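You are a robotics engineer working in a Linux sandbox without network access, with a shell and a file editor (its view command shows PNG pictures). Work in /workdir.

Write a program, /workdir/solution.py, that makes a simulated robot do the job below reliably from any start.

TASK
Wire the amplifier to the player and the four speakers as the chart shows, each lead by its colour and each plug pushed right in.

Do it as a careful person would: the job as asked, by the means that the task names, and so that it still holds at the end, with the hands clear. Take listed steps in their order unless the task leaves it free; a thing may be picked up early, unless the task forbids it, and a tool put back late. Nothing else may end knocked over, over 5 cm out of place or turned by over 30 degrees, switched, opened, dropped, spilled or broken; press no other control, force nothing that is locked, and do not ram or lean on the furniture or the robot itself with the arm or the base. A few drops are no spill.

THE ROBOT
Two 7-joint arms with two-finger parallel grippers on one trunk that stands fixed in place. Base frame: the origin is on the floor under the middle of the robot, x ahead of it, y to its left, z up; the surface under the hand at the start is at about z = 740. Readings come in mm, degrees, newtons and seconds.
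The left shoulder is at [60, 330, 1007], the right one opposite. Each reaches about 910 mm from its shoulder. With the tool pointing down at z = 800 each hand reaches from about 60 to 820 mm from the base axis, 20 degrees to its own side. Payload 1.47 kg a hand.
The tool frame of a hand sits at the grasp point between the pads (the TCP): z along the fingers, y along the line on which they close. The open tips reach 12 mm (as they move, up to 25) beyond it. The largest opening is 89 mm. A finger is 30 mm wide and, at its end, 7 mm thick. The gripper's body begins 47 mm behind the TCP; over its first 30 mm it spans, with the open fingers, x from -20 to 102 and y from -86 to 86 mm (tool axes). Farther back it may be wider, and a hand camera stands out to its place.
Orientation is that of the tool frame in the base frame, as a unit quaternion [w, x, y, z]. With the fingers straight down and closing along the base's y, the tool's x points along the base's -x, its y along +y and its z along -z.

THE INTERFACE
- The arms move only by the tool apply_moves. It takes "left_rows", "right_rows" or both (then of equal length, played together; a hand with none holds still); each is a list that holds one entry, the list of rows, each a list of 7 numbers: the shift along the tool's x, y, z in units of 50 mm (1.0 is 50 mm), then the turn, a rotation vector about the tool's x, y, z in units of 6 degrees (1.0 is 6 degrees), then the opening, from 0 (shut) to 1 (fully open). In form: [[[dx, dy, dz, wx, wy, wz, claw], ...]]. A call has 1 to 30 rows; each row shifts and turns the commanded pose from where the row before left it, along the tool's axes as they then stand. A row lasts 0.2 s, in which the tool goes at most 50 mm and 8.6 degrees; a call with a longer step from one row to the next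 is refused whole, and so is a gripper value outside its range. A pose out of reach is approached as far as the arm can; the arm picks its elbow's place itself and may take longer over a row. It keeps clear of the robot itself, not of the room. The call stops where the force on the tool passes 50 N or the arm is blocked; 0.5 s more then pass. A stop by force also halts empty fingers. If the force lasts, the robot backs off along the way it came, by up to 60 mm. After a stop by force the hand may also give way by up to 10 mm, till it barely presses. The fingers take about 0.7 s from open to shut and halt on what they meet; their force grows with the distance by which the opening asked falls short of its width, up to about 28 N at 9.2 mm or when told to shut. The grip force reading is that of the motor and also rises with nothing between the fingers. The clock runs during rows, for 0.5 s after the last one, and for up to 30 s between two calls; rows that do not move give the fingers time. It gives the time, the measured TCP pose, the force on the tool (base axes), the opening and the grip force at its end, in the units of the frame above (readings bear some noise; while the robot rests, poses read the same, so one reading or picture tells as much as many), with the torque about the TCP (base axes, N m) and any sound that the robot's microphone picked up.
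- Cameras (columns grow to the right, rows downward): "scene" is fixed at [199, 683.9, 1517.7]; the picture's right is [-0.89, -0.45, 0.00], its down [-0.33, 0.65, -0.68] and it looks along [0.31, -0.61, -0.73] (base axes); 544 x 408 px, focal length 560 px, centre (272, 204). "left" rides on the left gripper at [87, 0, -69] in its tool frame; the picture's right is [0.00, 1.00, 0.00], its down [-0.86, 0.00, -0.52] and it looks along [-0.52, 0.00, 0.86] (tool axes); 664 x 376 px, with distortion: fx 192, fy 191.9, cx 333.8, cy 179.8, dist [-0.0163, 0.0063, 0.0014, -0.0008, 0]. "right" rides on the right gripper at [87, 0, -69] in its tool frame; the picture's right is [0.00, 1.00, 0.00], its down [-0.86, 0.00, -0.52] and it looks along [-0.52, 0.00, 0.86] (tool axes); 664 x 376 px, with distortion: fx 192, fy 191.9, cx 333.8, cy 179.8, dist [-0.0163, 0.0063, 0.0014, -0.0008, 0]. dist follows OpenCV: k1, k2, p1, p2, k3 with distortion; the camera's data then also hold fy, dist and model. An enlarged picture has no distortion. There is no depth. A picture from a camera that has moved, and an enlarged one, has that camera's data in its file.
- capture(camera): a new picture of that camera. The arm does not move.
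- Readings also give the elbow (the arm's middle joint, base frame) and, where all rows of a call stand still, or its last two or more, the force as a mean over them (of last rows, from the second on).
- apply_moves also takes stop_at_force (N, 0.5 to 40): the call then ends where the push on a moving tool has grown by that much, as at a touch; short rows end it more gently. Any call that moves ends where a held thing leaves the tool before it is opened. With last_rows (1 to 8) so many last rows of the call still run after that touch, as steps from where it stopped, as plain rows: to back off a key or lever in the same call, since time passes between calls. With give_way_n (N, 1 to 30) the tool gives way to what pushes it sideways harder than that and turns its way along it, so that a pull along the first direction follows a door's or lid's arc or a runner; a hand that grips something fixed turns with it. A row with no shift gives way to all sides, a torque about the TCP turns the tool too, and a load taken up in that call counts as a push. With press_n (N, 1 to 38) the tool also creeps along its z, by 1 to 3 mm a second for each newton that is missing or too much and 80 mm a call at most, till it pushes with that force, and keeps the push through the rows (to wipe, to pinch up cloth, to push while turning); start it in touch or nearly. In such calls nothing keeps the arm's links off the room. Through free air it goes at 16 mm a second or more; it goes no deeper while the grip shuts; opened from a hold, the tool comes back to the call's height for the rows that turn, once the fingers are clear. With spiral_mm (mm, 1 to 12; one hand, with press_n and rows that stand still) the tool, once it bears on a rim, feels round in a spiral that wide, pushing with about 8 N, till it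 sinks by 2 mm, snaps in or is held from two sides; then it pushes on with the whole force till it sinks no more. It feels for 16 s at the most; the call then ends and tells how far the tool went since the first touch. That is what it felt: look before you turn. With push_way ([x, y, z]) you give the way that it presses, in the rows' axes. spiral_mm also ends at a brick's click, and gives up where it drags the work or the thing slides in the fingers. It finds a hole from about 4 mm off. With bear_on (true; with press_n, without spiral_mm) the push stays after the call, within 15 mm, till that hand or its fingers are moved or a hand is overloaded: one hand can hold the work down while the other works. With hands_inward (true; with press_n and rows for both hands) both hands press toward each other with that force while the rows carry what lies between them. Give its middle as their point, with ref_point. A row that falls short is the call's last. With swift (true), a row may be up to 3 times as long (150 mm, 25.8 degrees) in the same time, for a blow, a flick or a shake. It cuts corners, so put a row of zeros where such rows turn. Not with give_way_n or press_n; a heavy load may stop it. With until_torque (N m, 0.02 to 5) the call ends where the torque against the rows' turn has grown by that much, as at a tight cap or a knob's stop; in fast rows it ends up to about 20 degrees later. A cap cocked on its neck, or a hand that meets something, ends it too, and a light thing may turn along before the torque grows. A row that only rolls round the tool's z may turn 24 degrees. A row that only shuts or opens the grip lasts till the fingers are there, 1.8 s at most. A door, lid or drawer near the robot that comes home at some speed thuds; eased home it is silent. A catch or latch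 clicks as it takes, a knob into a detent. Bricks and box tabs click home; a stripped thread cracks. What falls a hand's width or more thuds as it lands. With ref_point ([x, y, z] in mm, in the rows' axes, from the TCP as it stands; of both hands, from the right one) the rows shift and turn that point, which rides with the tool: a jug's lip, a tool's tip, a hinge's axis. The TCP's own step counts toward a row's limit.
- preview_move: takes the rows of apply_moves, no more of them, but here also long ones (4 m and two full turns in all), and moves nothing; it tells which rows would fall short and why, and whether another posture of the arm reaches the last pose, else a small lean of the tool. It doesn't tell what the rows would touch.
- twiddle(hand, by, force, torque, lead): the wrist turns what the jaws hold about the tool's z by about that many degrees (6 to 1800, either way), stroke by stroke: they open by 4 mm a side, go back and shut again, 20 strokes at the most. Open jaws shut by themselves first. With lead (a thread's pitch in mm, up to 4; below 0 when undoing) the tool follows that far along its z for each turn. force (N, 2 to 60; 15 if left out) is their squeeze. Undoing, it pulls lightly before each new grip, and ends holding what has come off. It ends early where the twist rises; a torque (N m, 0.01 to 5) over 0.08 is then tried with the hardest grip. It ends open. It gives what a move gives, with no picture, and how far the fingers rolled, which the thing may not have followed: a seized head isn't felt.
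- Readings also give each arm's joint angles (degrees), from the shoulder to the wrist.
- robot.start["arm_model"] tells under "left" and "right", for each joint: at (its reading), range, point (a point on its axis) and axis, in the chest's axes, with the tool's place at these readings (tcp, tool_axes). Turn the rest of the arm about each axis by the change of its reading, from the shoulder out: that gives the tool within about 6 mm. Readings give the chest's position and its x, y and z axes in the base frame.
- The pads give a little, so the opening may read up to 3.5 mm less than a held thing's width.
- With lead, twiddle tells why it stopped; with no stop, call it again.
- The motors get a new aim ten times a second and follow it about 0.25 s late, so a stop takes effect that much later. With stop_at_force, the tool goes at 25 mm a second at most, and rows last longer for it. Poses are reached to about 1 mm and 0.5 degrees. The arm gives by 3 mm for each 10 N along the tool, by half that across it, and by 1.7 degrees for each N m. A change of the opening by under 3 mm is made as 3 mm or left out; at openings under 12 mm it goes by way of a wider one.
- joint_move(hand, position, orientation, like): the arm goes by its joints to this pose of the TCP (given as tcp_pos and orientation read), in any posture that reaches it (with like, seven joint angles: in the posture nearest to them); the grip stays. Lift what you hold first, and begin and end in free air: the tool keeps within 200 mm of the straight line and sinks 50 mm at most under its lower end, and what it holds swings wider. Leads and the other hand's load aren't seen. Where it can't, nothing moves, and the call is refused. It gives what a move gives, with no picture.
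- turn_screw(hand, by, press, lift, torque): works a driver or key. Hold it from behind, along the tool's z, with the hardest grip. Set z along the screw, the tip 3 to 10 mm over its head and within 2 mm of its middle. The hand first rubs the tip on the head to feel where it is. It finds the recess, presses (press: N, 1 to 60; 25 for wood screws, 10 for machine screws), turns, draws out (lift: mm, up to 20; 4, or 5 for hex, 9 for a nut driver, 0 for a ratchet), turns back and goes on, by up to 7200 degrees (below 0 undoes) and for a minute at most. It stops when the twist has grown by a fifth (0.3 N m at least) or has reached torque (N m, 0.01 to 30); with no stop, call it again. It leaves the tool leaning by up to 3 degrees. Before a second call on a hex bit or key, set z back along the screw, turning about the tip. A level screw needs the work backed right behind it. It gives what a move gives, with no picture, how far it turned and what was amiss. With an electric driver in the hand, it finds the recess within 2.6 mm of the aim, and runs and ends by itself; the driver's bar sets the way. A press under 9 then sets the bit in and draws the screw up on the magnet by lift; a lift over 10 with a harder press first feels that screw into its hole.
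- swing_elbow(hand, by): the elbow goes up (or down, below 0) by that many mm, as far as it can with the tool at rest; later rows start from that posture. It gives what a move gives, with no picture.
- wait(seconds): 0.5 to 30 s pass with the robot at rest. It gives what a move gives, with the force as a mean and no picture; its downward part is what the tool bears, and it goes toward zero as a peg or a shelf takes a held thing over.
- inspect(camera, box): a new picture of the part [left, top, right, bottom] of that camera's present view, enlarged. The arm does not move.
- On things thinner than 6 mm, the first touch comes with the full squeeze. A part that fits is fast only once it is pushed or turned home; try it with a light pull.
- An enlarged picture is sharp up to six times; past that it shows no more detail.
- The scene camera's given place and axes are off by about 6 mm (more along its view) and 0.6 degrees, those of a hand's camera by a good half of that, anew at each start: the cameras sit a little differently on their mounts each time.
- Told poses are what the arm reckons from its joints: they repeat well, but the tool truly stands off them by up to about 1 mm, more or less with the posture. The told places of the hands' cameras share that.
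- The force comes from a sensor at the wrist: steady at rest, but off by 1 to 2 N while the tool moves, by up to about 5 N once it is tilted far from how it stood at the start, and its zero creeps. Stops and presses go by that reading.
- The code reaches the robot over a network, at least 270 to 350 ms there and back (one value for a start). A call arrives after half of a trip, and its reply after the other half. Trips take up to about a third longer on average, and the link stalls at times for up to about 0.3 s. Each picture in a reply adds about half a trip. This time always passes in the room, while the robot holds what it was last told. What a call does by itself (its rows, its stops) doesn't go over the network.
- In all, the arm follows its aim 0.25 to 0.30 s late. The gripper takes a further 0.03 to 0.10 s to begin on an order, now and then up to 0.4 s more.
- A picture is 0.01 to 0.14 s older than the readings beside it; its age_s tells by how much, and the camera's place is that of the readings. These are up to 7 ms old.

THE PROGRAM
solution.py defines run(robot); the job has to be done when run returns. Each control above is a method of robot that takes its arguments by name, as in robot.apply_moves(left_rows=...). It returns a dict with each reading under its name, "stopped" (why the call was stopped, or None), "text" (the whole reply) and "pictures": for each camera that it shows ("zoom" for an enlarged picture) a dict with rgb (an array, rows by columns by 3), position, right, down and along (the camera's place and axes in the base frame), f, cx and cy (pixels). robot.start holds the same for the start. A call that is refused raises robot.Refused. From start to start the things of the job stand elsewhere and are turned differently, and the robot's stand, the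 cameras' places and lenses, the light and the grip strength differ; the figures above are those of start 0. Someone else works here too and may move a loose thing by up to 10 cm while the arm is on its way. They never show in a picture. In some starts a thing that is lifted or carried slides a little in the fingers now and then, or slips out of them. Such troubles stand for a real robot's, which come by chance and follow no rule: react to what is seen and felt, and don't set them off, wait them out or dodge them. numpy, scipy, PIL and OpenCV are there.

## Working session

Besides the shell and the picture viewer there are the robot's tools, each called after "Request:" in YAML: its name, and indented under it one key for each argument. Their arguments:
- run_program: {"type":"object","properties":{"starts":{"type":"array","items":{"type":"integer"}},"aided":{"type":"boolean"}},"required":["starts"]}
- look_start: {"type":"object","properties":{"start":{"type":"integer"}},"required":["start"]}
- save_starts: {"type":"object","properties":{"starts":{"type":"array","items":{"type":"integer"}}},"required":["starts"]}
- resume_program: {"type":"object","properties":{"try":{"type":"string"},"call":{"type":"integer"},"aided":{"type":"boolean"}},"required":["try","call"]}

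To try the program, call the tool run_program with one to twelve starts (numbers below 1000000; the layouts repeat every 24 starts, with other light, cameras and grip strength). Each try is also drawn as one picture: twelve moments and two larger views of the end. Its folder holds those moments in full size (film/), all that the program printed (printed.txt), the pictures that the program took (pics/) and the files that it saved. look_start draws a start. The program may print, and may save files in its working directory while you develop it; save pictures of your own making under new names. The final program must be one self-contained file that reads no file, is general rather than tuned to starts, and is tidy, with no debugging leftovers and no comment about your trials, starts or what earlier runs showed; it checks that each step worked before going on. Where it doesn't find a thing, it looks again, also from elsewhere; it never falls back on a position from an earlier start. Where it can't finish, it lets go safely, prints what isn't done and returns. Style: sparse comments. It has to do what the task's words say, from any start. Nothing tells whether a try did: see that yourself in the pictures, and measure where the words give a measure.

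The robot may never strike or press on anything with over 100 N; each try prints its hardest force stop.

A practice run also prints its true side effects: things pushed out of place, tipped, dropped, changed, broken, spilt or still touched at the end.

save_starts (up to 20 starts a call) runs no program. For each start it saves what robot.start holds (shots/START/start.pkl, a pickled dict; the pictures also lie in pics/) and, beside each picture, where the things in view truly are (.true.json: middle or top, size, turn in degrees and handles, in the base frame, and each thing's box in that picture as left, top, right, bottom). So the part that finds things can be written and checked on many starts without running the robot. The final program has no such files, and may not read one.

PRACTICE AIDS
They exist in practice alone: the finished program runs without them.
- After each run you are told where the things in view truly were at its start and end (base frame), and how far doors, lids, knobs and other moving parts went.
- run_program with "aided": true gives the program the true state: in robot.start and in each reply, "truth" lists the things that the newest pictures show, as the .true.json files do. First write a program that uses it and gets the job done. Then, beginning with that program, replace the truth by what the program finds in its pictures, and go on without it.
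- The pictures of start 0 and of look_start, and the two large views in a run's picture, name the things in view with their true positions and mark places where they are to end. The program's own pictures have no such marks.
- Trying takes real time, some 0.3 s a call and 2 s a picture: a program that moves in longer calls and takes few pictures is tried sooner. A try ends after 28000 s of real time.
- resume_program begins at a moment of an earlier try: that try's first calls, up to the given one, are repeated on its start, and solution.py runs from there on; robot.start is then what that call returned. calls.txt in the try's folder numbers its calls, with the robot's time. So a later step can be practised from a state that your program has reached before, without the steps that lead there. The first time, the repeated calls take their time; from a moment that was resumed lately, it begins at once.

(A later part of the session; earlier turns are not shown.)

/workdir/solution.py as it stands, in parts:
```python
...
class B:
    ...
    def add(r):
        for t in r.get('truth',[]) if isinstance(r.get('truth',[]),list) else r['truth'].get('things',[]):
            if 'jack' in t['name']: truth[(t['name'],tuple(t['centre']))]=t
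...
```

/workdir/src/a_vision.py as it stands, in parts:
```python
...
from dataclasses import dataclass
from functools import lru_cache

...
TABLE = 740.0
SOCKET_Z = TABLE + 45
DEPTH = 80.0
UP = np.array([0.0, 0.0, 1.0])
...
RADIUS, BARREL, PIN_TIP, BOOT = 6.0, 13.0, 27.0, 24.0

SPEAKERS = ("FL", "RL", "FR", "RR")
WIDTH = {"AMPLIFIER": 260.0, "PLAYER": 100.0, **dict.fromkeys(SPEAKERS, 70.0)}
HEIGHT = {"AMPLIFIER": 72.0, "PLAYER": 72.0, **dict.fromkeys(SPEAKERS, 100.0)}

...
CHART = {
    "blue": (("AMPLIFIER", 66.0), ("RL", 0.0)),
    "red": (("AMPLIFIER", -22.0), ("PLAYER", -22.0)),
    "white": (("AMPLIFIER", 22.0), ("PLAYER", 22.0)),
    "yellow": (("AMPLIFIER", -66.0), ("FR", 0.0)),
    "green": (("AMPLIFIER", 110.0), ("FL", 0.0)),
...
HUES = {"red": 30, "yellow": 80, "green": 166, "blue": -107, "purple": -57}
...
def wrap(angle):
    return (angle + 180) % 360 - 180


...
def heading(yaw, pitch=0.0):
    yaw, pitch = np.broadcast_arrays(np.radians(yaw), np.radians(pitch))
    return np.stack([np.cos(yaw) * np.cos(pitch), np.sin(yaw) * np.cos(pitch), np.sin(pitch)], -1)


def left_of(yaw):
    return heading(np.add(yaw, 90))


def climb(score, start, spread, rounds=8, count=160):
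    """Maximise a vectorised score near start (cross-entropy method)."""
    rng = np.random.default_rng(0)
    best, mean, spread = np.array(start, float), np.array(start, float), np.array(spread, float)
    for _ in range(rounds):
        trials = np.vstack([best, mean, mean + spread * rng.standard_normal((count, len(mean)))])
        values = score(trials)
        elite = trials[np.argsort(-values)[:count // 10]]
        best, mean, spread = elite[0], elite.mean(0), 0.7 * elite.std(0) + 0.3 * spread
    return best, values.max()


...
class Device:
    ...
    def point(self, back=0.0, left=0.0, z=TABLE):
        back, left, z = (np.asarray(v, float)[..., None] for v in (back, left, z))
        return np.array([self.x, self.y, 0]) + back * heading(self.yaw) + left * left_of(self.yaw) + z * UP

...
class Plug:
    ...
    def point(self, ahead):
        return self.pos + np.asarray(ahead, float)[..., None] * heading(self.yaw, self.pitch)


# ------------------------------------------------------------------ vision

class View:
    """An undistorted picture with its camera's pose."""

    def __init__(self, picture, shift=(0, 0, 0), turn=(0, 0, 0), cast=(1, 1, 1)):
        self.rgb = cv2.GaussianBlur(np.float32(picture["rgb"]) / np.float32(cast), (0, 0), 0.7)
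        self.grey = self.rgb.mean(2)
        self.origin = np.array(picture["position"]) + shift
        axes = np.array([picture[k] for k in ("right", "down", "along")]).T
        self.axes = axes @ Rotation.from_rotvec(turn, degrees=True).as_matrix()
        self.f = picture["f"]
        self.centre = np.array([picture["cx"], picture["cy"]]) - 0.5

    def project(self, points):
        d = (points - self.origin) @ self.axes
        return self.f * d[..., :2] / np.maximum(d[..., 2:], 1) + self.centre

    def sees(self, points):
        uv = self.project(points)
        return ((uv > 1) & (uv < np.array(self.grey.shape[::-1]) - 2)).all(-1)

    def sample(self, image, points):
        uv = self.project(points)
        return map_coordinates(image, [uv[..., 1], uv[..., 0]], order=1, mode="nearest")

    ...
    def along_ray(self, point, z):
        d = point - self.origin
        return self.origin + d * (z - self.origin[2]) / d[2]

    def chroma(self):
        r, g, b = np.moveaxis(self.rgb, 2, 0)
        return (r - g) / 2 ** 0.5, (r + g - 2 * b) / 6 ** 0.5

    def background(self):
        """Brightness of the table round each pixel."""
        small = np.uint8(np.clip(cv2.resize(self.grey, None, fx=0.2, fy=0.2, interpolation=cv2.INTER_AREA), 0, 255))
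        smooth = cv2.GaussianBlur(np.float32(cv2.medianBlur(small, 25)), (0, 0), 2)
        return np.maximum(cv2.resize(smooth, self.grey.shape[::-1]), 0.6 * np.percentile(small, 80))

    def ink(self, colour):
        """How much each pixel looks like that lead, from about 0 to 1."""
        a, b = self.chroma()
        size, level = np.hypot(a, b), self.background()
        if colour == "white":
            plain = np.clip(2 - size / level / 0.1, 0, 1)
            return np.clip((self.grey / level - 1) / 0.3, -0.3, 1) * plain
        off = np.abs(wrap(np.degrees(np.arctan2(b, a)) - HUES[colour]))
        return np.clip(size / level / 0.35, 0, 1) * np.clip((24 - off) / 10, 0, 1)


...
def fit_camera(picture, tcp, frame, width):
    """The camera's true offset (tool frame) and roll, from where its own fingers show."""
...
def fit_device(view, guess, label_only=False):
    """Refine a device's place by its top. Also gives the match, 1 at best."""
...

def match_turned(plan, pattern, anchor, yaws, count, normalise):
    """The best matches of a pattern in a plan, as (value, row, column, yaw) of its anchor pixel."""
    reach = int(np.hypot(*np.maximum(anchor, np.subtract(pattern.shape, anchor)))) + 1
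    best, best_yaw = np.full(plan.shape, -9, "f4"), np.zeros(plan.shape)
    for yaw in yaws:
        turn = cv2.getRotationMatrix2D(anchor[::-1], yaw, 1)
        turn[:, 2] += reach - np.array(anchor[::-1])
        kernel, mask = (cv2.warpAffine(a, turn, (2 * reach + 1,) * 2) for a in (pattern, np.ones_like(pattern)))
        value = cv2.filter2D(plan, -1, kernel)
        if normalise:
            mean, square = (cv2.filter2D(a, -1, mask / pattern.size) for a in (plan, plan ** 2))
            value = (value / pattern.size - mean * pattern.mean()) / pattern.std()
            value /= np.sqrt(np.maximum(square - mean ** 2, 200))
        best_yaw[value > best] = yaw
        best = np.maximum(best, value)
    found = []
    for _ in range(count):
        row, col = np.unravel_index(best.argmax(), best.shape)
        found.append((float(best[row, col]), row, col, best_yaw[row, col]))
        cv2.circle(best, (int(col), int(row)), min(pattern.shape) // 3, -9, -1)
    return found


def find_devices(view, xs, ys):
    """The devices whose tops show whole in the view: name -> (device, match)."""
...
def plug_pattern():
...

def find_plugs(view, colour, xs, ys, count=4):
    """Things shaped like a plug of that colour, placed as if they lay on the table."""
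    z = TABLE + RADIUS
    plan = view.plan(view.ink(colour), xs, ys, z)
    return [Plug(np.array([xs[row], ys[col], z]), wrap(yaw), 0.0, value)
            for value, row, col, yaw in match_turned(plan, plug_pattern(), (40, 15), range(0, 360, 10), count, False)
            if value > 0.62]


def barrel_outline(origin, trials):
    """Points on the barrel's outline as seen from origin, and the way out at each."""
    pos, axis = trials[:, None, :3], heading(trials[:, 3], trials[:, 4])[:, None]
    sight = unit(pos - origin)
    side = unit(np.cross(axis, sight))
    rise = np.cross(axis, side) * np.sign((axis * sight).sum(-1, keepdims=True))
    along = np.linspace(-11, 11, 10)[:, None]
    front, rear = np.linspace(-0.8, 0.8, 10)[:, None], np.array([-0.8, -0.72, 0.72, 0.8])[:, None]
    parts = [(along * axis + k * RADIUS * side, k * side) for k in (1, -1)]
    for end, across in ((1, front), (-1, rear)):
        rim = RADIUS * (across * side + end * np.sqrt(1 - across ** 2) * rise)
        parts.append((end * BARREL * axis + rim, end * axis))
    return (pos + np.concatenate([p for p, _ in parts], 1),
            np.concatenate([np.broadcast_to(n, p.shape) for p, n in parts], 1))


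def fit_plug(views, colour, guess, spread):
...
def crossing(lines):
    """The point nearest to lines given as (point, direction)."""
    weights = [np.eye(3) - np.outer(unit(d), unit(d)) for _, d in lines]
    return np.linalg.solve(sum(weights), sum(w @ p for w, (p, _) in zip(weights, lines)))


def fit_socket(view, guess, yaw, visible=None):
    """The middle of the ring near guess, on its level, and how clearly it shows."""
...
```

```bash
cd /workdir; python - <<'E'
s=open('src/a_vision.py').read()
s=s.replace('66.0','63.0').replace('110.0','105.0').replace('("AMPLIFIER", -22.0)','("AMPLIFIER", -21.0)').replace('("AMPLIFIER", 22.0)','("AMPLIFIER", 21.0)')
s=s.replace('''SPEAKERS = ("FL", "RL", "FR", "RR")
''','''SPEAKERS = ("FL", "RL", "FR", "RR")
ROW = ("FL", "RL", "AMPLIFIER", "PLAYER", "FR", "RR")
''')
s=s.replace('''def match_turned(plan, pattern, anchor, yaws, count, normalise):''','''def match_turned(plan, pattern, anchor, yaws, count, normalise=False):''')
s=s.replace("min(pattern.shape) // 3, -9, -1)","30 if normalise else 11, -9, -1)")
a=s.index('def find_plugs'); b=s.index('def barrel_outline')
s=s[:a]+'''def find_plugs(view, colour, xs, ys):
    """Things shaped like a plug of that colour, best first, placed as if they lay on the table."""
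    z = TABLE + RADIUS
    plan = view.plan(view.ink(colour), xs, ys, z)
    plugs = []
    for value, row, col, yaw in match_turned(plan, plug_pattern(), (40, 15), range(0, 360, 10), 6):
        plug = Plug(np.array([xs[row], ys[col], z]), wrap(yaw), 0.0, value)
        if value > 0.72 and all(other.distance(plug.pos) > 9 for other in plugs):
            plugs.append(plug)
    return plugs


'''+s[b:]
s=s.replace('''heading(self.yaw, self.pitch)


# ----''','''heading(self.yaw, self.pitch)

    def distance(self, points):
        """Level distance from the barrel's axis."""
        ahead = np.clip((points - self.pos) @ heading(self.yaw), -BARREL - 3, BARREL)
        return np.linalg.norm((points - self.point(ahead))[..., :2], axis=-1)


# ----''')
s=s.replace('''        self.centre = np.array([picture["cx"], picture["cy"]]) - 0.5
''','''        self.centre = np.array([picture["cx"], picture["cy"]]) - 0.5
        self.open = np.ones(self.grey.shape, "f4")

    def hide(self, points):
        """Leave what the hull of these points covers out of the search for leads."""
        uv = np.clip(self.project(points), -3000, 3000)
        cv2.fillConvexPoly(self.open, cv2.convexHull(np.int32(uv)), 0)
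''')
s=s.replace("-0.3, 1) * plain","-0.3, 1) * plain * self.open").replace("np.clip((24 - off) / 10, 0, 1)","np.clip((24 - off) / 10, 0, 1) * self.open")
s+='''

def barrel_end(view, colour, top, way, offsets):
    """How far along way from top the barrel's colour ends, seen against a dark panel."""
    a, b = view.chroma()
    hue = np.radians(HUES.get(colour, 0))
    image = view.grey if colour == "white" else a * np.cos(hue) + b * np.sin(hue)
    across = np.array([-2.8, -2.2, 2.2, 2.8])[:, None]
    rim = top + across * np.cross(UP, way) - across ** 2 / (2 * RADIUS) * UP
    before, after = (view.sample(image, rim + (offsets[:, None, None] + d) * way).mean(1) for d in (-0.8, 0.8))
    drop = (before - after) / (np.abs(before).max() + 5)
    return offsets[drop.argmax()], drop.max()
'''
open('src/a_vision.py','w').write(s)
E
cat > src/b_hand.py <<'E'


# ------------------------------------------------------------------- hands

FULL_OPENING = 88.9
SAFE_Z = TABLE + 150


class Setback(Exception):
    """A step did not work; the caller lets go, looks again and tries anew."""


def tool_frame(yaw, pitch=0.0):
    """Fingers down, the camera behind; a held plug points along yaw and pitch."""
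    return Rotation.from_euler("ZY", [yaw, -pitch], degrees=True).as_matrix() @ np.diag([-1.0, 1, -1])


def finger_reach(opening):
    """How far the fingertips stand beyond the TCP."""
    return np.sqrt(55 ** 2 - (opening / 2 - 9) ** 2) - 30


class Hand:
    """One arm. Its yaw is not wrapped, as the wrist has a little under one turn of travel."""

    def __init__(self, robot, side):
        self.robot, self.side, self.sign = robot, side, 1 if side == "left" else -1
        self.reply = robot.start
        self.shoulder = np.add(robot.start["chest position"], robot.start["arm_model"][side]["point"][0])
        self.lens = robot.start["pictures"][side]
        self.mount = (self.frame.T @ (self.lens["position"] - self.pos),
                      self.frame.T @ np.array([self.lens[k] for k in ("right", "down", "along")]).T)
        self.shift, self.roll, self.cast = np.zeros(3), (0, 0, 0), (1, 1, 1)
        self.opening, self.pitch = FULL_OPENING, 0.0
        self.yaw = self.bearing(self.pos) + self.sign * (self.reading("joint angles")[6] + 180)
        self.resume()

    def reading(self, name):
        return np.array(self.reply[f"{self.side}_{name}"])

    @property
    def pos(self):
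        return self.reading("tcp_pos")

    @property
    def frame(self):
        return Rotation.from_quat(np.roll(self.reading("orientation"), -1)).as_matrix()

    @property
    def width(self):
        return float(self.reading("grip_width"))

    def resume(self):
        """Go on from where the tool really is."""
        self.aim, self.aim_frame = self.pos, self.frame
        self.yaw += wrap(np.degrees(np.arctan2(-self.frame[0, 1], self.frame[1, 1])) - self.yaw)

    def bearing(self, pos):
        return np.degrees(np.arctan2(pos[1] - self.shoulder[1], pos[0] - self.shoulder[0]))

    def strain(self, pos, yaw):
        """0 for an easy pose, 1 at the limit of the arm's stretch or of its wrist."""
        stretch = (np.linalg.norm((pos - self.shoulder)[:2]) - 560) / 140
        wrist = (abs(self.sign * (yaw - self.bearing(pos)) - 180) - 175) / 45
        return max(stretch, 0) + max(wrist, 0)

    def play(self, rows, **options):
        for first in range(0, len(rows), 30):
            self.reply = self.robot.apply_moves(**{f"{self.side}_rows": [rows[first:first + 30]]}, **options)
            cut_short = self.reply["stopped"] or "out of reach" in self.reply["text"]
            trace(self, rows, options)  # DBG
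            if cut_short or "press_n" in options:
                self.resume()
                return not cut_short
        return True

    def move(self, pos=None, yaw=None, pitch=None, opening=None, step=45.0, **options):
        """Go in a straight line, step mm a row. False if the move was cut short."""
        pos = self.aim if pos is None else np.array(pos, float)
        angles = np.array([self.yaw if yaw is None else yaw, self.pitch if pitch is None else pitch])
        self.opening = self.opening if opening is None else opening
        turn = angles - (self.yaw, self.pitch)
        way = np.linalg.norm(pos - self.aim)
        on_the_spot = way < 1e-6 and np.allclose(self.aim_frame, tool_frame(self.yaw)) and angles[1] == 0
        count = int(max(1, np.ceil(way / step), np.ceil(np.hypot(*turn) / (22 if on_the_spot else 7.5))))
        rows, shift, frame = [], (pos - self.aim) / count, self.aim_frame
        for i in range(count - 1, -1, -1):
            ahead = tool_frame(*(angles - turn * i / count))
            spin = Rotation.from_matrix(frame.T @ ahead).as_rotvec(degrees=True)
            rows.append(np.r_[frame.T @ shift / 50, spin / 6, self.opening / FULL_OPENING].tolist())
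            frame = ahead
        planned = self.yaw, turn[0]
        self.aim, self.aim_frame, (self.yaw, self.pitch) = pos, frame, angles
        if self.play(rows, **options):
            return True
        wrist = self.bearing(self.pos) + self.sign * (self.reading("joint angles")[6] + 180)
        if abs(planned[1]) > 150:
            self.yaw += 360 * round((wrist - self.yaw) / 360)
        return False

    def go(self, *target, **options):
        if not self.move(*target, **options):
            raise Setback(f"the {self.side} hand was held up")

    def stay(self, rows=1, opening=None, **options):
        self.opening = self.opening if opening is None else opening
        return self.play([[0.0] * 6 + [self.opening / FULL_OPENING]] * rows, **options)

    def rise(self, z=SAFE_Z):
        if self.aim[2] < z - 1:
            self.move([*self.aim[:2], z])

    def travel(self, pos, yaw, pitch=0.0, opening=None):
        """Take the empty hand over the tops of the things to a pose; wide turns are made well back."""
        self.rise(min(SAFE_Z, pos[2]))
        if abs(yaw - self.yaw) > 130:
            self.go([350, (self.aim[1] + pos[1]) / 2, max(SAFE_Z + 30, pos[2])], self.easy_yaw(pos, self.yaw), 0)
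            self.go(yaw=self.easy_yaw(self.aim, yaw))
        self.go(pos, yaw, pitch, opening)

    def easy_yaw(self, pos, yaw):
        """The nearest yaw that leaves the wrist off its stops."""
        middle = self.bearing(pos) + 180 * self.sign
        return float(np.clip(yaw, middle - 170, middle + 170))

    def forward_yaw(self, pos):
        """An easy yaw that faces the devices."""
        options = [self.easy_yaw(pos, turn) for turn in (0, 360 * self.sign)]
        return min(options, key=lambda yaw: max(abs(wrap(yaw)), 22) + abs(yaw - self.yaw) / 100)

    def park(self):
        pos = self.shoulder + [250, 150 * self.sign, 20]
        if np.linalg.norm(self.aim - pos) > 20:
            self.rise()
            self.move(pos, self.easy_yaw(pos, self.yaw), 0)

    def picture(self, points):
        """An enlarged picture that takes in these points."""
        seen = ((np.array(points) - self.pos) @ self.frame - self.mount[0] - self.shift) @ self.mount[1]
        uv = self.lens["f"] * seen[:, :2] / np.maximum(seen[:, 2:], 20) + (self.lens["cx"], self.lens["cy"])
        whole = np.array(self.lens["rgb"].shape[1::-1])
        uv = np.clip(uv, 0, whole)
        size = whole * np.clip((np.ptp(uv, axis=0) / whole).max(), 1 / 6, 1)
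        corner = np.clip((uv.min(0) + uv.max(0) - size) / 2, 0, whole - size)
        self.reply = self.robot.inspect(camera=self.side, box=[int(v) for v in (*corner, *(corner + size))])
        return self.reply["pictures"]["zoom"]

    def look(self, points):
        picture = self.picture(points)
        keep(self, picture)  # DBG
        return View(picture, self.frame @ self.shift, self.roll, self.cast)

    def calibrate(self):
        """Find the camera's true place from the open fingers, seen against the table."""
        for x, y in ((345, 200), (300, 280), (380, 130)):
            pos = np.array([x, y * self.sign + 60, TABLE + 165])
            self.travel(pos, self.forward_yaw(pos), -22, FULL_OPENING)
            around = self.pos + box((-28, 28), (-62, 62), (0, 18)) @ self.frame.T
            shift, roll, cast, quality = fit_camera(self.picture(around), self.pos, self.frame, self.width)
            note("calibrated", self.side, shift, roll, cast, quality)  # DBG
            if quality > 0.25:
                self.shift, self.roll, self.cast = shift, roll, cast
                return
        raise Setback(f"the {self.side} camera does not show its fingers")

    def between_fingers(self, view):
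        """A test of whether points show through the gap between the fingers."""
        eye, frame, pos, half = (view.origin - self.pos) @ self.frame, self.frame, self.pos, self.width / 2

        def visible(points):
            sight = (points - pos) @ frame - eye
            return np.abs(eye[1] + sight[..., 1] * (-15 - eye[0]) / sight[..., 0]) < half - 0.8
        return visible
E
python - <<'E'
s=open('/workdir/src/a_vision.py').read()
s=s.replace('''def climb(''','''def box(xs, ys, zs):
    return np.array([(x, y, z) for x in xs for y in ys for z in zs], float)


def climb(''')
open('/workdir/src/a_vision.py','w').write(s)
E
cat > src/c_job.py <<'E'


# --------------------------------------------------------------------- job

ROW_GAP = 26.0
STAND_OFF = 14.0


@dataclass
class Grip:
    """A way to take a plug: the TCP sits back mm behind the barrel's middle."""
    hand: Hand
    yaw: float
    back: float
    opening: float
    crowded: bool
    direct: bool
    flipped: bool = False


class Job:
    def __init__(self, robot):
        self.hands = [Hand(robot, side) for side in ("left", "right")]
        self.hand = self.hands[0]
        self.devices = {}
        self.line = None  # where the faces stand when the devices touch the rail
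        self.seated = set()
        self.last_seen = {}

    def use(self, hand):
        for other in self.hands:
            if other is not hand:
                other.park()
        self.hand = hand
        return hand

    def options(self, poses):
        """(strain, hand, whole turn to add to the yaws) for going through these poses, easiest first."""
        found = [(max(hand.strain(pos, yaw + turn) for pos, yaw in poses), hand, turn)
                 for hand in self.hands for turn in (0, 360, -360)]
        return sorted(found, key=lambda o: o[0] + 0.12 * (o[1] is not self.hand)
                      + abs(poses[0][1] + o[2] - o[1].yaw) / 5000)

    def vantage(self, pos, pitch):
        pos = np.array(pos, float)
        hand = min(self.hands, key=lambda h: np.linalg.norm((pos - h.shoulder)[:2]) - 230 * (h is self.hand))
        self.use(hand).travel(pos, hand.forward_yaw(pos), pitch, FULL_OPENING)
        return hand

    # ---- devices

    def survey(self):
        """Find all six devices, from further places where some do not show."""
        found = {}
        for x, y, z in ((410, 340, 290), (410, 90, 290), (410, -160, 290), (470, 450, 330), (470, 200, 330),
                        (470, -50, 330), (470, -280, 330), (330, 400, 260), (330, 100, 260), (330, -220, 260)):
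            hand = self.vantage((x, y, TABLE + z), 22)
            view = hand.look(box((x - 50, x + 290), (y - 170, y + 170), [TABLE + 100]))
            seen = find_devices(view, np.arange(x - 110.0, x + 330), np.arange(y - 290.0, y + 290))
            for name, (device, quality) in seen.items():
                merit = quality - abs(device.y - y) / 1500
                if merit > found.get(name, (0, 0))[1]:
                    found[name] = device, merit
            note("survey", {n: (d.x, d.y, d.yaw, q) for n, (d, q) in seen.items()})  # DBG
            if len(found) == len(ROW):
                break
        self.devices.update({name: device for name, (device, _) in found.items()})
        if len(found) < len(ROW):
            raise Setback("not found: " + ", ".join(name for name in ROW if name not in found))

    def locate(self, name):
        """A fresh, close look at one device."""
        old = self.devices[name]
        hand = self.vantage((old.x - 45, old.y, TABLE + 230), 15)
        view = hand.look(old.point([-45, -45, 100, 100], [-90, 90, -90, 90], TABLE + HEIGHT[name]))
        device, quality = fit_device(view, old)
        if quality < 0.87 or np.hypot(device.x - old.x, device.y - old.y) > 12:
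            xs, ys = np.arange(old.x - 110, old.x + 150), np.arange(old.y - 170, old.y + 170)
            device, quality = find_devices(view, xs, ys).get(name, (None, 0))
        note("locate", name, device and (device.x, device.y, device.yaw), quality)  # DBG
        if device is None:
            self.survey()
        else:
            self.devices[name] = device
        return self.devices[name]

    def slot(self, name):
        """The y of a device's place in the row."""
        widths = np.array([WIDTH[n] + ROW_GAP for n in ROW])
        offsets = dict(zip(ROW, widths / 2 - np.cumsum(widths)))
        return offsets[name] + np.median([self.devices[n].y - offsets[n] for n in ROW])

    def room(self, points, name=None, z=TABLE):
        """Level distance of points from the other devices that are taller than z."""
        return min((d.distance(points).min() for d in self.devices.values()
                    if d.name != name and TABLE + HEIGHT[d.name] > z), default=np.inf)

    def in_lane(self, device):
        middle = device.point(DEPTH / 2)[1]
        return abs(middle - self.slot(device.name)) < 17 and abs(device.yaw) < 19

    def is_backed(self, device):
        return self.line is not None and abs(device.x - self.line) < 4.5 and abs(device.yaw) < 2.5

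    def slide_into_lane(self, name):
        """Take a device by its top and slide it in front of its place in the row."""
        start, lane = self.devices[name], self.slot(name)
        rim = np.linspace(0, 1, 9)[:, None, None]

        def sweep(a, b):
            for t in np.linspace(0.15, 1, 10):
                corners = Device(name, *((1 - t) * np.array(a) + t * np.array(b))).corners()
                yield rim * corners + (1 - rim) * np.roll(corners, 1, 0)

        for x in start.x - np.arange(0, 140, 10):
            path = [(start.x, start.y, start.yaw), (x, start.y, start.yaw), (x, lane, 0.0)]
            least = min(3.0, self.room(start.corners(), name) - 1)
            if all(self.room(p, name) > least for a, b in zip(path, path[1:]) for p in sweep(a, b)):
                break
        holds = [(0, 40.0), (0, 20.0), (90, 40.0), (-90, 40.0)][0 if name in SPEAKERS else 2:]
        z = TABLE + HEIGHT[name] - 5
        plans = []
        for rank, (across, back) in enumerate(holds):
            poses = [(Device(name, *p).point(back, 0, z), p[2] + across) for p in path]
            fingers = [pos + box((-17, 0, 17), (-58, -40, 40, 58), [0]) @ tool_frame(yaw).T for pos, yaw in poses]
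            tight = max(0, 2 - self.room(np.array(fingers), name, z - 20))
            strain, hand, turn = self.options(poses)[0]
            plans.append((tight + 3 * max(strain - 0.7, 0) + 0.1 * rank, hand, [(p, a + turn) for p, a in poses]))
        _, hand, poses = min(plans, key=lambda plan: plan[0])
        note("slide", name, path, poses, [p[0] for p in plans])  # DBG
        self.use(hand).travel([*poses[0][0][:2], SAFE_Z], poses[0][1], 0, FULL_OPENING)
        hand.go(poses[0][0] + 25 * UP)
        hand.go(poses[0][0], step=3, stop_at_force=8)
        hand.stay(opening=60)
        held = hand.width
        if held < 66:
            raise Setback(f"{name} was not between the fingers")
        for pos, yaw in poses[1:]:
            hand.go(pos, yaw, step=8, stop_at_force=16)
        hand.stay(opening=min(held + 12, FULL_OPENING))
        hand.rise()
        self.devices[name] = Device(name, *path[-1])

    def push_to_rail(self, name):
        """Push a device back with two fingertips till the rail stops it."""
        device, lean = self.devices[name], 6
        opening = min(WIDTH[name] - 26, FULL_OPENING)
        tips = tool_frame(0, lean) @ (-15, 0, finger_reach(opening))
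        y = device.point(DEPTH / 2)[1]
        first = device.x - abs(np.tan(np.radians(device.yaw))) * (opening / 2 + 10 + abs(y - device.y)) - 8
        last = device.x + 70 if self.line is None else self.line + 14
        start, end = (np.array([x, y, TABLE + 56]) - tips for x in (first, last))
        _, hand, yaw = self.options([(start, 0), (end, 0)])[0]
        self.use(hand).travel([*start[:2], SAFE_Z], yaw, lean, opening)
        hand.go(start + 45 * UP * (self.room(start + box((-20, 15), (-50, 50), [0]), name) < 10))
        hand.go(start, step=5, stop_at_force=8)
        if self.line is not None and last - first > 60:
            hand.go(end - (40, 0, 0), step=5, stop_at_force=10)
        touched = not hand.move(end, step=2.5, stop_at_force=10) and hand.reply["stopped"]
        x = (hand.pos + tips)[0]
        note("pushed", name, x, touched)  # DBG
        hand.move(hand.aim - (10, 0, 0))
        hand.rise()
        self.devices[name] = Device(name, x, y, 0.0)
        if touched and (self.line is None or x > self.line + 3):
            self.line = x

    def line_up(self, names):
        """Stand these devices against the rail, which takes the push of the plugs."""
        for name in sorted(ROW, key=lambda n: self.devices[n].x):
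            if not self.in_lane(self.devices[name]) and not self.in_lane(self.locate(name)):
                self.slide_into_lane(name)
                self.locate(name)
        for name in sorted(names, key=lambda n: n != "AMPLIFIER"):
            if not self.is_backed(self.devices[name]):
                self.push_to_rail(name)

    # ---- leads

    def socket(self, end):
        return self.devices[end[0]].point(0, end[1], SOCKET_Z)

    def mask(self, view):
        """Hide the devices, whose panels mirror the leads, and the plugs that are in."""
        for device in self.devices.values():
            view.hide(np.vstack([device.corners(), device.corners(TABLE + HEIGHT[device.name])]))
        for _, end in self.seated:
            view.hide(self.socket(end) + box((-30, 0), (-9, 9), (-8, 8)))
        return view

    def table_view(self, x, y):
        hand = self.vantage((x + 30, y, TABLE + 220), -10)
        return self.mask(hand.look(box((x - 150, x + 145), (y - 210, y + 210), [TABLE])))

    def search(self, colour, wanted):
        """The loose plugs of a lead and a view of the table round them."""
        x, y = self.line - 150, self.slot("AMPLIFIER") - 50
        places = [(x, y), (x - 70, y), (x, y + 230), (x, y - 230), (x - 70, y + 250), (x - 70, y - 250)]
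        if colour in self.last_seen:
            places.insert(0, (min(x, self.last_seen[colour][0] + 50), self.last_seen[colour][1]))
        best = [], None
        for x, y in places:
            view = self.table_view(max(x, 270), y)
            plugs = find_plugs(view, colour, np.arange(x - 200, self.line), np.arange(y - 300, y + 300))[:wanted]
            note("search", colour, [(p.pos[:2], p.yaw, p.score) for p in plugs])  # DBG
            if sum(p.score for p in plugs) > sum(p.score for p in best[0]):
                best = plugs, view
            if len(plugs) == wanted and plugs[-1].score > 0.9:
                break
        if not best[0]:
            raise Setback(f"no loose {colour} plug in sight")
        self.last_seen[colour] = np.mean([p.pos for p in best[0]], 0)
        return best

    def pair_up(self, plugs, ends):
        """The plug to take next and its socket, so that the lead ends up without a loop."""
        plug = max(plugs, key=lambda p: p.pos[0])
        if len(plugs) == 2:
            way = heading(plugs[0].yaw) + heading(plugs[1].yaw)
            is_left = np.cross(way, 2 * plug.pos - plugs[0].pos - plugs[1].pos)[2] > 0
        else:
            is_left = plug.yaw < 0
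        return plug, (max if is_left else min)(ends, key=lambda end: self.socket(end)[1])

    def measure(self, colour, plug, hand, yaw):
        """The plug's pose from two close views, the second from above it."""
        above = np.array([*plug.pos[:2], TABLE + 140])
        sides = [above + k * 70 * left_of(yaw) for k in (1, -1)]
        aside = min(sides, key=lambda p: hand.strain(p, yaw) + max(0, p[0] - self.line + 60) / 30
                    + np.linalg.norm(p - hand.aim) / 2000)
        views, sights = [], []
        for pos in (aside, above):
            self.use(hand).travel(pos, yaw, 0, 30)
            view = self.mask(hand.look(plug.pos + box((-42, 42), (-42, 42), [0])))
            xs, ys = (np.arange(v - 70, v + 70) for v in plug.pos[:2])
            near = [p for p in find_plugs(view, colour, xs, ys) if np.linalg.norm(p.pos - plug.pos) < 32]
            if not near:
                raise Setback(f"the {colour} plug is not where it was")
            views.append(view)
            sights.append(min(near, key=lambda p: np.linalg.norm(p.pos - plug.pos) - 30 * p.score))
        pos = crossing([(v.origin, p.pos - v.origin) for v, p in zip(views, sights)])
        pos = views[1].along_ray(sights[1].pos, np.clip(pos[2], TABLE, TABLE + 50))
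        fitted = fit_plug(views, colour, Plug(pos, sights[1].yaw), (1.5, 1.5, 2.5, 4, 8))
        note("measure", colour, plug.pos, pos, fitted)  # DBG
        if fitted.score < 0.3:
            raise Setback(f"the {colour} plug does not show clearly")
        if fitted.pos[2] < TABLE + RADIUS + 2 and abs(fitted.pitch) < 7:
            level = Plug(views[1].along_ray(fitted.pos, TABLE + RADIUS), fitted.yaw)
            fitted = fit_plug(views[1:], colour, level, (0.5, 0.5, 0, 1, 0))
        return fitted, views[1]

    def clash(self, pos, yaw, opening):
        """How far the hand at this pose would reach into a device."""
        frame = tool_frame(yaw)
        side = opening / 2 + 13
        fingers = pos + box((-16, 0, 16), (-side, side), [0]) @ frame.T
        links = pos + box((-20, 20), (-side - 22, 0, side + 22), [0]) @ frame.T
        camera = pos + box((40, 70, 104), (-45, 0, 45), [0]) @ frame.T
        return max(0, 2 - min(self.room(fingers), self.room(links), self.room(camera, None, pos[2] + 44)))

    def choose_grip(self, colour, plug, socket, view=None, failures=0):
        """The best hold on the plug; it is direct if the plug can go straight to its socket."""
        inks, neighbours = [], []
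        if view is not None:
            xs, ys = (np.arange(v - 60, v + 60) for v in plug.pos[:2])
            inks = np.max([view.ink(c) for c in CHART], 0) > 0.6
            neighbours = [p for c in CHART for p in find_plugs(view, c, xs, ys)
                          if p.score > 0.85 and (c != colour or plug.distance(view.along_ray(p.pos, plug.pos[2])) > 8)]
        best = None
        for back, opening, flipped in product((7, 11, 16, 29, 38, -8, -16), (23, 18), (False, True)):
            pos = plug.point(-back) + 21 * UP
            yaw = plug.yaw + 180 * flipped
            cost, crowd = self.clash(pos, yaw, opening), 0.0
            if view is not None:
                sides = np.arange(7.5, opening / 2 + 8)
                zone = box(np.arange(-16, 17, 2) - back, np.r_[sides, -sides], [0]) @ tool_frame(plug.yaw + 180).T
                zone = zone + (*plug.pos[:2], max(plug.pos[2] - 3, TABLE + 3))
                crowd = view.sample(np.float32(inks), zone).mean()
                cost += sum(max(0, RADIUS + 0.5 - p.distance(zone).min()) for p in neighbours)
                spine = plug.point(np.arange(-15, 16) - back) + 4 * UP
                if colour != "white":
                    cost += 6 * view.sample(np.float32(inks & (view.ink(colour) < 0.3)), spine).mean()
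            cost += 4 * crowd + 0.08 * (opening < 20) + abs(back - 7) / 100
            goal = socket - (PIN_TIP + back - 12, 0, 0)
            for direct in (True, False):
                if direct and (flipped or not 5 <= back <= 16):
                    continue
                strain, hand, turn = self.options([(pos, yaw)] + [(goal, 0)] * direct)[0]
                total = cost + 0.5 * strain + 5 * (strain > 1) + (0 if direct else 1.2 + 0.3 * flipped)
                total += 3 * ((back > 20) != (failures % 3 == 2)) * (failures > 0)
                if best is None or total < best[0]:
                    best = total, Grip(hand, yaw + turn, back, opening, crowd > 0.01, direct, flipped)
        note("grip", best[0], best[1].hand.side, [v for v in vars(best[1]).values()][1:])  # DBG
        return best[1]

    def take(self, plug, grip):
        """Close the fingers on the plug. Gives its middle in the tool frame."""
        hand = self.use(grip.hand)
        pitch = np.clip(plug.pitch, -15, 15) * (-1 if grip.flipped else 1)
        frame = tool_frame(grip.yaw, pitch)
        depth = 4.0 if grip.back < 30 else 5.0
        tips = plug.point(-grip.back) + depth * frame[:, 2]
        tips[2] = max(tips[2], TABLE + RADIUS - depth + 15 * abs(np.sin(np.radians(pitch))))
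        pos = tips - finger_reach(grip.opening) * frame[:, 2]
        hand.travel([*pos[:2], TABLE + 140], grip.yaw, 0, grip.opening)
        hand.go(pos + 22 * UP, pitch=pitch, step=30)
        if grip.crowded and tips[2] < TABLE + 4:
            hand.move(pos - 5 * UP, step=2, stop_at_force=3)
            landed = hand.pos[2] - pos[2] + tips[2] - TABLE
            hand.move(hand.pos + (3.6 if landed < 1.8 else 0.2) * UP)
        elif not hand.move(pos, step=3, stop_at_force=4):
            hand.move(hand.pos + 0.3 * UP)
        if hand.pos[2] > pos[2] + 3.5:
            raise Setback("a finger landed on something")
        hand.stay(opening=0)
        if hand.width > 13:
            hand.stay(opening=grip.opening)
            hand.move(hand.aim + max(pos[2] + 2.2 - hand.pos[2], 0) * UP)
            hand.stay(opening=0)
        if not (11 < hand.width < 13 or grip.back > 20 and 1.5 < hand.width < 13):
            raise Setback(f"the fingers closed to {hand.width:.1f} mm")
        return (plug.pos - hand.pos) @ hand.frame * (1, 0, 1)

    def lay_down(self, held, grip, view, socket):
        """Put the held plug on a clear piece of table, turned toward the devices."""
        hand = grip.hand
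        here = hand.pos + hand.frame @ held
        ahead = hand.yaw - 180 * grip.flipped
        a, b = view.chroma()
        level = view.background()
        busy = np.float32((np.hypot(a, b) > 0.15 * level) | (np.abs(view.grey / level - 1) > 0.28) | (view.open < 1))
        spots = []
        for dx, dy, share in product(range(-60, 91, 15), range(-90, 91, 15), (1, 0.5)):
            turn = -share * np.clip(wrap(ahead), -110, 110)
            spot = np.array([here[0] + dx, here[1] + dy, TABLE + RADIUS])
            pos = spot - tool_frame(hand.yaw + turn) @ held
            zone = spot + box(range(-36, 29, 4), range(-24, 25, 4), [-4]) @ tool_frame(ahead + turn + 180).T
            cost = 12 * np.where(view.sees(zone), view.sample(busy, zone), 1).mean() + np.hypot(dx, dy) / 200
            cost += np.linalg.norm(spot - socket + (130, 0, 0)) / 200 + 0.4 * (1 - share)
            cost += 4 * max(0, hand.strain(pos, hand.yaw + turn) - 0.7) + self.clash(pos, hand.yaw + turn, 23)
            spots.append((cost + max(0, 55 - self.room(spot)) / 10, pos, hand.yaw + turn))
        cost, pos, yaw = min(spots, key=lambda spot: spot[0])
        note("lay down", cost, pos, yaw)  # DBG
        hand.go([*hand.aim[:2], max(hand.aim[2], TABLE + 75)], step=20)
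        hand.go([*pos[:2], hand.aim[2]], yaw, 0, step=20)
        hand.go(pos + 12 * UP, step=20)
        hand.move(pos, step=3, stop_at_force=3)
        hand.stay(opening=22)
        hand.rise()

    def carry(self, hand, held, device, socket, yaw):
        """Bring the pin to just before its socket."""
        tip = held - (PIN_TIP, 0, 0)
        pos = socket - STAND_OFF * heading(yaw) - tool_frame(yaw) @ tip
        z = pos[2] + 22
        hand.go([*hand.aim[:2], z], step=20)
        if hand.aim[0] > pos[0] - 10:
            hand.go([pos[0] - 10, hand.aim[1], z], step=20)
        hand.go([pos[0] - 8, pos[1], z], yaw, 0, step=22)
        if hand.strain(pos, yaw) > 0 and abs(yaw - hand.easy_yaw(pos, yaw)) > 1:
            # Turning a little too far swings the elbow and leaves the wrist some play.
            hand.move(yaw=yaw + 6 * np.sign(yaw - hand.easy_yaw(pos, yaw)))
        hand.go(pos, yaw, step=4, stop_at_force=6)
        if not 11 < hand.width < 13:
            raise Setback("the plug slipped out")

    def sight(self, hand, colour, held, socket):
        """The socket's place and the held barrel's front end, seen between the fingers."""
        top = hand.pos + hand.frame @ (held - (BARREL, 0, RADIUS))
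        view = hand.look([top - 12 * UP, socket + (0, 14, 16), socket + (0, -14, 16)])
        ring, quality = fit_socket(view, socket, hand.yaw, hand.between_fingers(view))
        slip, clear = barrel_end(view, colour, top, -hand.frame[:, 0], np.arange(-14, 14, 0.2))
        note("sight", ring - socket, quality, "slip", slip, clear)  # DBG
        return (ring if quality > 0.12 else None), (slip if clear > 0.25 else None)

    def press(self, hand, force, rows, **options):
        """Push the plug on with that force. True if it was heard to snap in."""
        hand.stay(rows, press_n=force, push_way=[-1, 0, 0], **options)
        return "snap" in hand.reply["text"]

    def insert(self, hand, colour, held, socket):
        ring, slip = self.sight(hand, colour, held, socket)
        if ring is None or slip is None or abs(slip) > 4:
            raise Setback("the socket or the plug is not where it should be")
        held = held - (slip, 0, 0)
        way, tip = heading(hand.yaw), held - (PIN_TIP, 0, 0)
        hand.go(hand.aim + ring - 4 * way - (hand.pos + hand.frame @ tip), step=6)

        def depth():
            return (hand.pos + hand.frame @ tip - ring) @ way

        snapped = self.press(hand, 11, 12)
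        note("depth", depth())  # DBG
        if not snapped and depth() < 5:
            hand.move(hand.aim - 4 * way)
            snapped = self.press(hand, 12, 5, spiral_mm=5)
            note("depth", depth())  # DBG
            if not snapped and depth() < 5:
                raise Setback("the pin did not find its socket")
        for force in (19, 26, 33):
            if not snapped:
                snapped = self.press(hand, force, 9)
                note("depth", depth())  # DBG
        hand.move(hand.pos)
        hand.stay(opening=24)
        hand.rise(TABLE + 125)
        return ring, snapped

    def plug_gap(self, view, colour, socket, yaw):
        """How far a plug of that colour stands out of this socket; None if there is none."""
        ring, quality = fit_socket(view, socket, yaw)
        ring = ring if quality > 0.08 else socket
        way = heading(yaw)
        gap, clear = barrel_end(view, colour, ring + RADIUS * UP, way, np.arange(-16, 3, 0.2))
        body = view.sample(view.ink(colour), ring + np.arange(gap - 20, gap - 3)[:, None] * way + 4 * UP).mean()
        note("gap", colour, -gap, clear, body, "ring", ring - socket, quality)  # DBG
        return -gap if clear > 0.25 and body > 0.5 else None

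    def connect(self, colour, failures):
        """One try at getting one more plug of this lead in."""
        ends = [end for end in CHART[colour] if (colour, end) not in self.seated]
        plugs, table = self.search(colour, len(ends))
        plug, end = self.pair_up(plugs, ends)
        device = self.locate(end[0])
        if not (self.is_backed(device) and self.in_lane(device)):
            self.line_up([end[0]])
            return
        socket = self.socket(end)
        grip = self.choose_grip(colour, plug, socket)
        plug, view = self.measure(colour, plug, grip.hand, grip.yaw)
        grip = self.choose_grip(colour, plug, socket, view, failures)
        held = self.take(plug, grip)
        note("held", held)  # DBG
        if not grip.direct:
            self.lay_down(held, grip, table, socket)
            return
        hand = grip.hand
        self.carry(hand, held, device, socket, hand.yaw - plug.yaw + device.yaw * 0)
        ring, snapped = self.insert(hand, colour, held, socket)
        view = hand.look(ring + box((-45, 10), (-25, 25), [0]))
        gap = self.plug_gap(view, colour, ring, device.yaw)
        note("RESULT", colour, end, snapped, gap)  # DBG
        if snapped:
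            self.seated.add((colour, end))

    def let_go(self):
        hand = self.hand
        if hand.opening < hand.width - 1 or hand.opening == 0:
            if hand.width < 14 and hand.aim[2] > TABLE + 35:
                hand.move(hand.aim - 45 * heading(hand.yaw) * (hand.aim[0] > (self.line or 1e9) - 70), step=10)
                hand.move([*hand.aim[:2], TABLE + 28], step=5, stop_at_force=3)
            hand.stay(opening=min(hand.width + 11, FULL_OPENING))
        hand.rise()

    def attempt(self, step, *args):
        try:
            step(*args)
            return True
        except Setback as setback:
            print("Setback:", setback)
            self.let_go()
            return False

    def run(self):
        for hand in self.hands[::-1]:
            self.use(hand).calibrate()
        self.survey()
        for _ in range(3):
            if self.attempt(self.line_up, ROW):
                break
            self.survey()
        for colour in CHART:
            failures = 0
            for _ in range(9):
                if all((colour, end) in self.seated for end in CHART[colour]):
                    break
                failures = 0 if self.attempt(self.connect, colour, failures) else failures + 1
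        for hand in self.hands:
            hand.park()
        print("seated", len(self.seated))


def run(robot):
    Job(robot).run()
E
cat > src/z_dbg.py <<'E'


import time as _time, pickle as _pickle
_T0 = _time.time()
_N = [0, 0.0]
def _f(v):
    if isinstance(v, (float, np.floating)): return '%.2f' % v if abs(v) < 3 else '%.1f' % v
    if isinstance(v, dict): return ' '.join('%s%s' % (k, _f(x)) for k, x in v.items())
    if isinstance(v, Plug): return _f([v.pos, v.yaw, v.pitch, v.score])
    if isinstance(v, (list, tuple, np.ndarray)): return '(' + ','.join(_f(x) for x in v) + ')'
    return str(v)
def _log(s):
    with open('log.txt', 'a') as f: f.write(s + '\n')
def note(*a):
    _log('[%d] ' % _N[1] + ' '.join(_f(v) for v in a))
def trace(h, rows, options):
    r = h.reply; _N[1] = r['time_s']
    odd = [l[:230] for l in r['text'].split('\n') if not l.startswith(('left_', 'right_', 'chest', 'time_s')) and 'allow a turn' not in l]
    _log('    %s t%.0f n%d aim%s yaw%.0f/%.0f at%s F%s w%.1f j%s %s %s' % (h.side[0], r['time_s'], len(rows), _f(h.aim), h.yaw, h.pitch, _f(h.pos), _f(h.reading('ft_force')), h.width,
         ','.join('%.0f' % v for v in h.reading('joint angles')), options or '', odd or ''))
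def keep(h, picture):
    _N[0] += 1
    p = dict(picture); p['rgb'] = cv2.imencode('.png', picture['rgb'])[1]
    with open('views.pkl', 'ab') as f: _pickle.dump((_N[0], p, h.frame @ h.shift, h.roll, h.cast, h.pos, h.frame, h.width, h.side), f)
    _log('    view %d' % _N[0])
def print(*a):
    import builtins
    builtins.print(*a); _log('!! ' + ' '.join(map(str, a)))
E
cat > build.sh <<'E'
#!/bin/bash
cd /workdir
if [ "$1" = final ]; then cat src/a_vision.py src/b_hand.py src/c_job.py | grep -v '# DBG$' > solution.py
else cat src/a_vision.py src/b_hand.py src/c_job.py src/z_dbg.py $1 > solution.py; fi
python -c "import ast;ast.parse(open('solution.py').read())" && wc -l solution.py
E
chmod +x build.sh; sed -i 's/^from functools import lru_cache/from functools import lru_cache\nfrom itertools import product/' src/a_vision.py
cat > tmp/only.py <<'E'
_run = Job.run
def _short(self):
    for hand in self.hands[::-1]:
        self.use(hand).calibrate()
    self.survey()
    self.attempt(self.line_up, ROW)
    for c in ('blue', 'blue', 'red', 'red'): self.attempt(self.connect, c, 0)
    note('real', _time.time() - _T0)
Job.run = _short
E
./build.sh tmp/only.py; python -m pyflakes solution.py 2>&1 | head
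```

```text
1076 solution.py
python3.13: No module named pyflakes
```

Request:
run_program:
  starts: [0]

```text
start 0: the program crashed; ended at 4 s after 3 calls; force stops 0; side effects: none; picture: runs/012_start0/film.png
truly, at the start (base frame, mm): white audio lead middle [344.0, 271.0, 743.0]; white jack plug middle [361.0, 181.0, 746.0], turned 170.0 degrees; white jack plug middle [320.0, 167.0, 746.0], turned -2.0 degrees; red audio lead middle [380.0, -115.0, 743.0]; red jack plug middle [420.0, -23.0, 746.0], turned -14.0 degrees; red jack plug middle [385.0, -15.0, 746.0], turned 167.0 degrees; green audio lead middle [307.0, 281.0, 744.0]; green jack plug middle [279.0, 187.0, 746.0], turned 154.0 degrees; green jack plug middle [247.0, 203.0, 746.0], turned 152.0 degrees; blue audio lead middle [388.0, 181.0, 743.0]; blue jack plug middle [387.0, 84.0, 746.0], turned 171.0 degrees; blue jack plug middle [351.0, 89.0, 746.0], turned -9.0 degrees; yellow audio lead middle [261.0, 5.0, 744.0]; yellow jack plug middle [273.0, 114.0, 746.0], turned -177.0 degrees; yellow jack plug middle [237.0, 114.0, 746.0], turned -1.0 degrees; purple audio lead middle [292.0, -102.0, 742.0]
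truly, at the end (base frame, mm): white audio lead middle [344.0, 271.0, 743.0]; white jack plug middle [361.0, 181.0, 746.0], turned 170.0 degrees; white jack plug middle [320.0, 167.0, 746.0], turned -2.0 degrees; red audio lead middle [380.0, -115.0, 743.0]; red jack plug middle [420.0, -23.0, 746.0], turned -14.0 degrees; red jack plug middle [385.0, -15.0, 746.0], turned 167.0 degrees; green audio lead middle [307.0, 281.0, 744.0]; green jack plug middle [279.0, 187.0, 746.0], turned 154.0 degrees; green jack plug middle [247.0, 203.0, 746.0], turned 152.0 degrees; blue audio lead middle [388.0, 181.0, 743.0]; blue jack plug middle [387.0, 84.0, 746.0], turned 171.0 degrees; blue jack plug middle [351.0, 89.0, 746.0], turned -9.0 degrees; yellow audio lead middle [261.0, 5.0, 744.0]; yellow jack plug middle [273.0, 114.0, 746.0], turned -177.0 degrees; yellow jack plug middle [237.0, 114.0, 746.0], turned -1.0 degrees; purple audio lead middle [292.0, -102.0, 742.0]
Traceback (most recent call last):
  File "solution.py", line 1039, in run
    Job(robot).run()
    ~~~~~~~~~~~~~~^^
  File "solution.py", line 1071, in _short
    self.use(hand).calibrate()
    ~~~~~~~~~~~~~~~~~~~~~~~~^^
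  File "solution.py", line 541, in calibrate
    shift, roll, cast, quality = fit_camera(self.picture(around), self.pos, self.frame, self.width)
                                                                  ^^^^^^^^
  File "solution.py", line 425, in pos
    return self.reading("tcp_pos")
           ~~~~~~~~~~~~^^^^^^^^^^^
  File "solution.py", line 421, in reading
    return np.array(self.reply[f"{self.side}_{name}"])
                    ~~~~~~~~~~^^^^^^^^^^^^^^^^^^^^^^^
KeyError: 'right_tcp_pos'
```

```bash
cd /workdir; python - <<'E'
s=open('src/b_hand.py').read()
s=s.replace('''        self.reply = self.robot.inspect(camera=self.side, box=[int(v) for v in (*corner, *(corner + size))])
        return self.reply["pictures"]["zoom"]''','''        return self.robot.inspect(camera=self.side, box=[int(v) for v in (*corner, *(corner + size))])["pictures"]["zoom"]''')
open('src/b_hand.py','w').write(s)
E
./build.sh tmp/only.py
```

```text
1075 solution.py
```

Request:
run_program:
  starts: [0]

```text
start 0: the program ran to its end; ended at 240 s after 130 calls; force stops 1, the hardest at 67 N; side effects: none; picture: runs/013_start0/film.png
truly, at the start (base frame, mm): white audio lead middle [344.0, 271.0, 743.0]; white jack plug middle [361.0, 181.0, 746.0], turned 170.0 degrees; white jack plug middle [320.0, 167.0, 746.0], turned -2.0 degrees; red audio lead middle [380.0, -115.0, 743.0]; red jack plug middle [420.0, -23.0, 746.0], turned -14.0 degrees; red jack plug middle [385.0, -15.0, 746.0], turned 167.0 degrees; green audio lead middle [307.0, 281.0, 744.0]; green jack plug middle [279.0, 187.0, 746.0], turned 154.0 degrees; green jack plug middle [247.0, 203.0, 746.0], turned 152.0 degrees; blue audio lead middle [388.0, 181.0, 743.0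]; blue jack plug middle [387.0, 84.0, 746.0], turned 171.0 degrees; blue jack plug middle [351.0, 89.0, 746.0], turned -9.0 degrees; yellow audio lead middle [261.0, 5.0, 744.0]; yellow jack plug middle [273.0, 114.0, 746.0], turned -177.0 degrees; yellow jack plug middle [237.0, 114.0, 746.0], turned -1.0 degrees; purple audio lead middle [292.0, -102.0, 742.0]
truly, at the end (base frame, mm): white audio lead middle [330.0, 272.0, 743.0]; white jack plug middle [359.0, 182.0, 746.0], turned 2.0 degrees; white jack plug middle [320.0, 168.0, 746.0], turned -180.0 degrees; red audio lead middle [372.0, -119.0, 757.0]; red jack plug middle [474.0, -89.0, 785.0], turned -89.0 degrees; red jack plug middle [383.0, -16.0, 746.0], turned -19.0 degrees; green audio lead middle [298.0, 285.0, 744.0]; green jack plug middle [278.0, 187.0, 746.0], turned 162.0 degrees; green jack plug middle [246.0, 202.0, 746.0], turned 158.0 degrees; blue audio lead middle [333.0, 302.0, 754.0]; blue jack plug middle [433.0, 324.0, 784.0], turned 92.0 degrees; blue jack plug middle [391.0, 201.0, 746.0], turned 33.0 degrees; yellow audio lead middle [261.0, 5.0, 744.0]; yellow jack plug middle [273.0, 114.0, 746.0], turned -177.0 degrees; yellow jack plug middle [237.0, 114.0, 746.0], turned -1.0 degrees; purple audio lead middle [290.0, -102.0, 742.0]
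Setback: the left hand was held up
Setback: a finger landed on something
```

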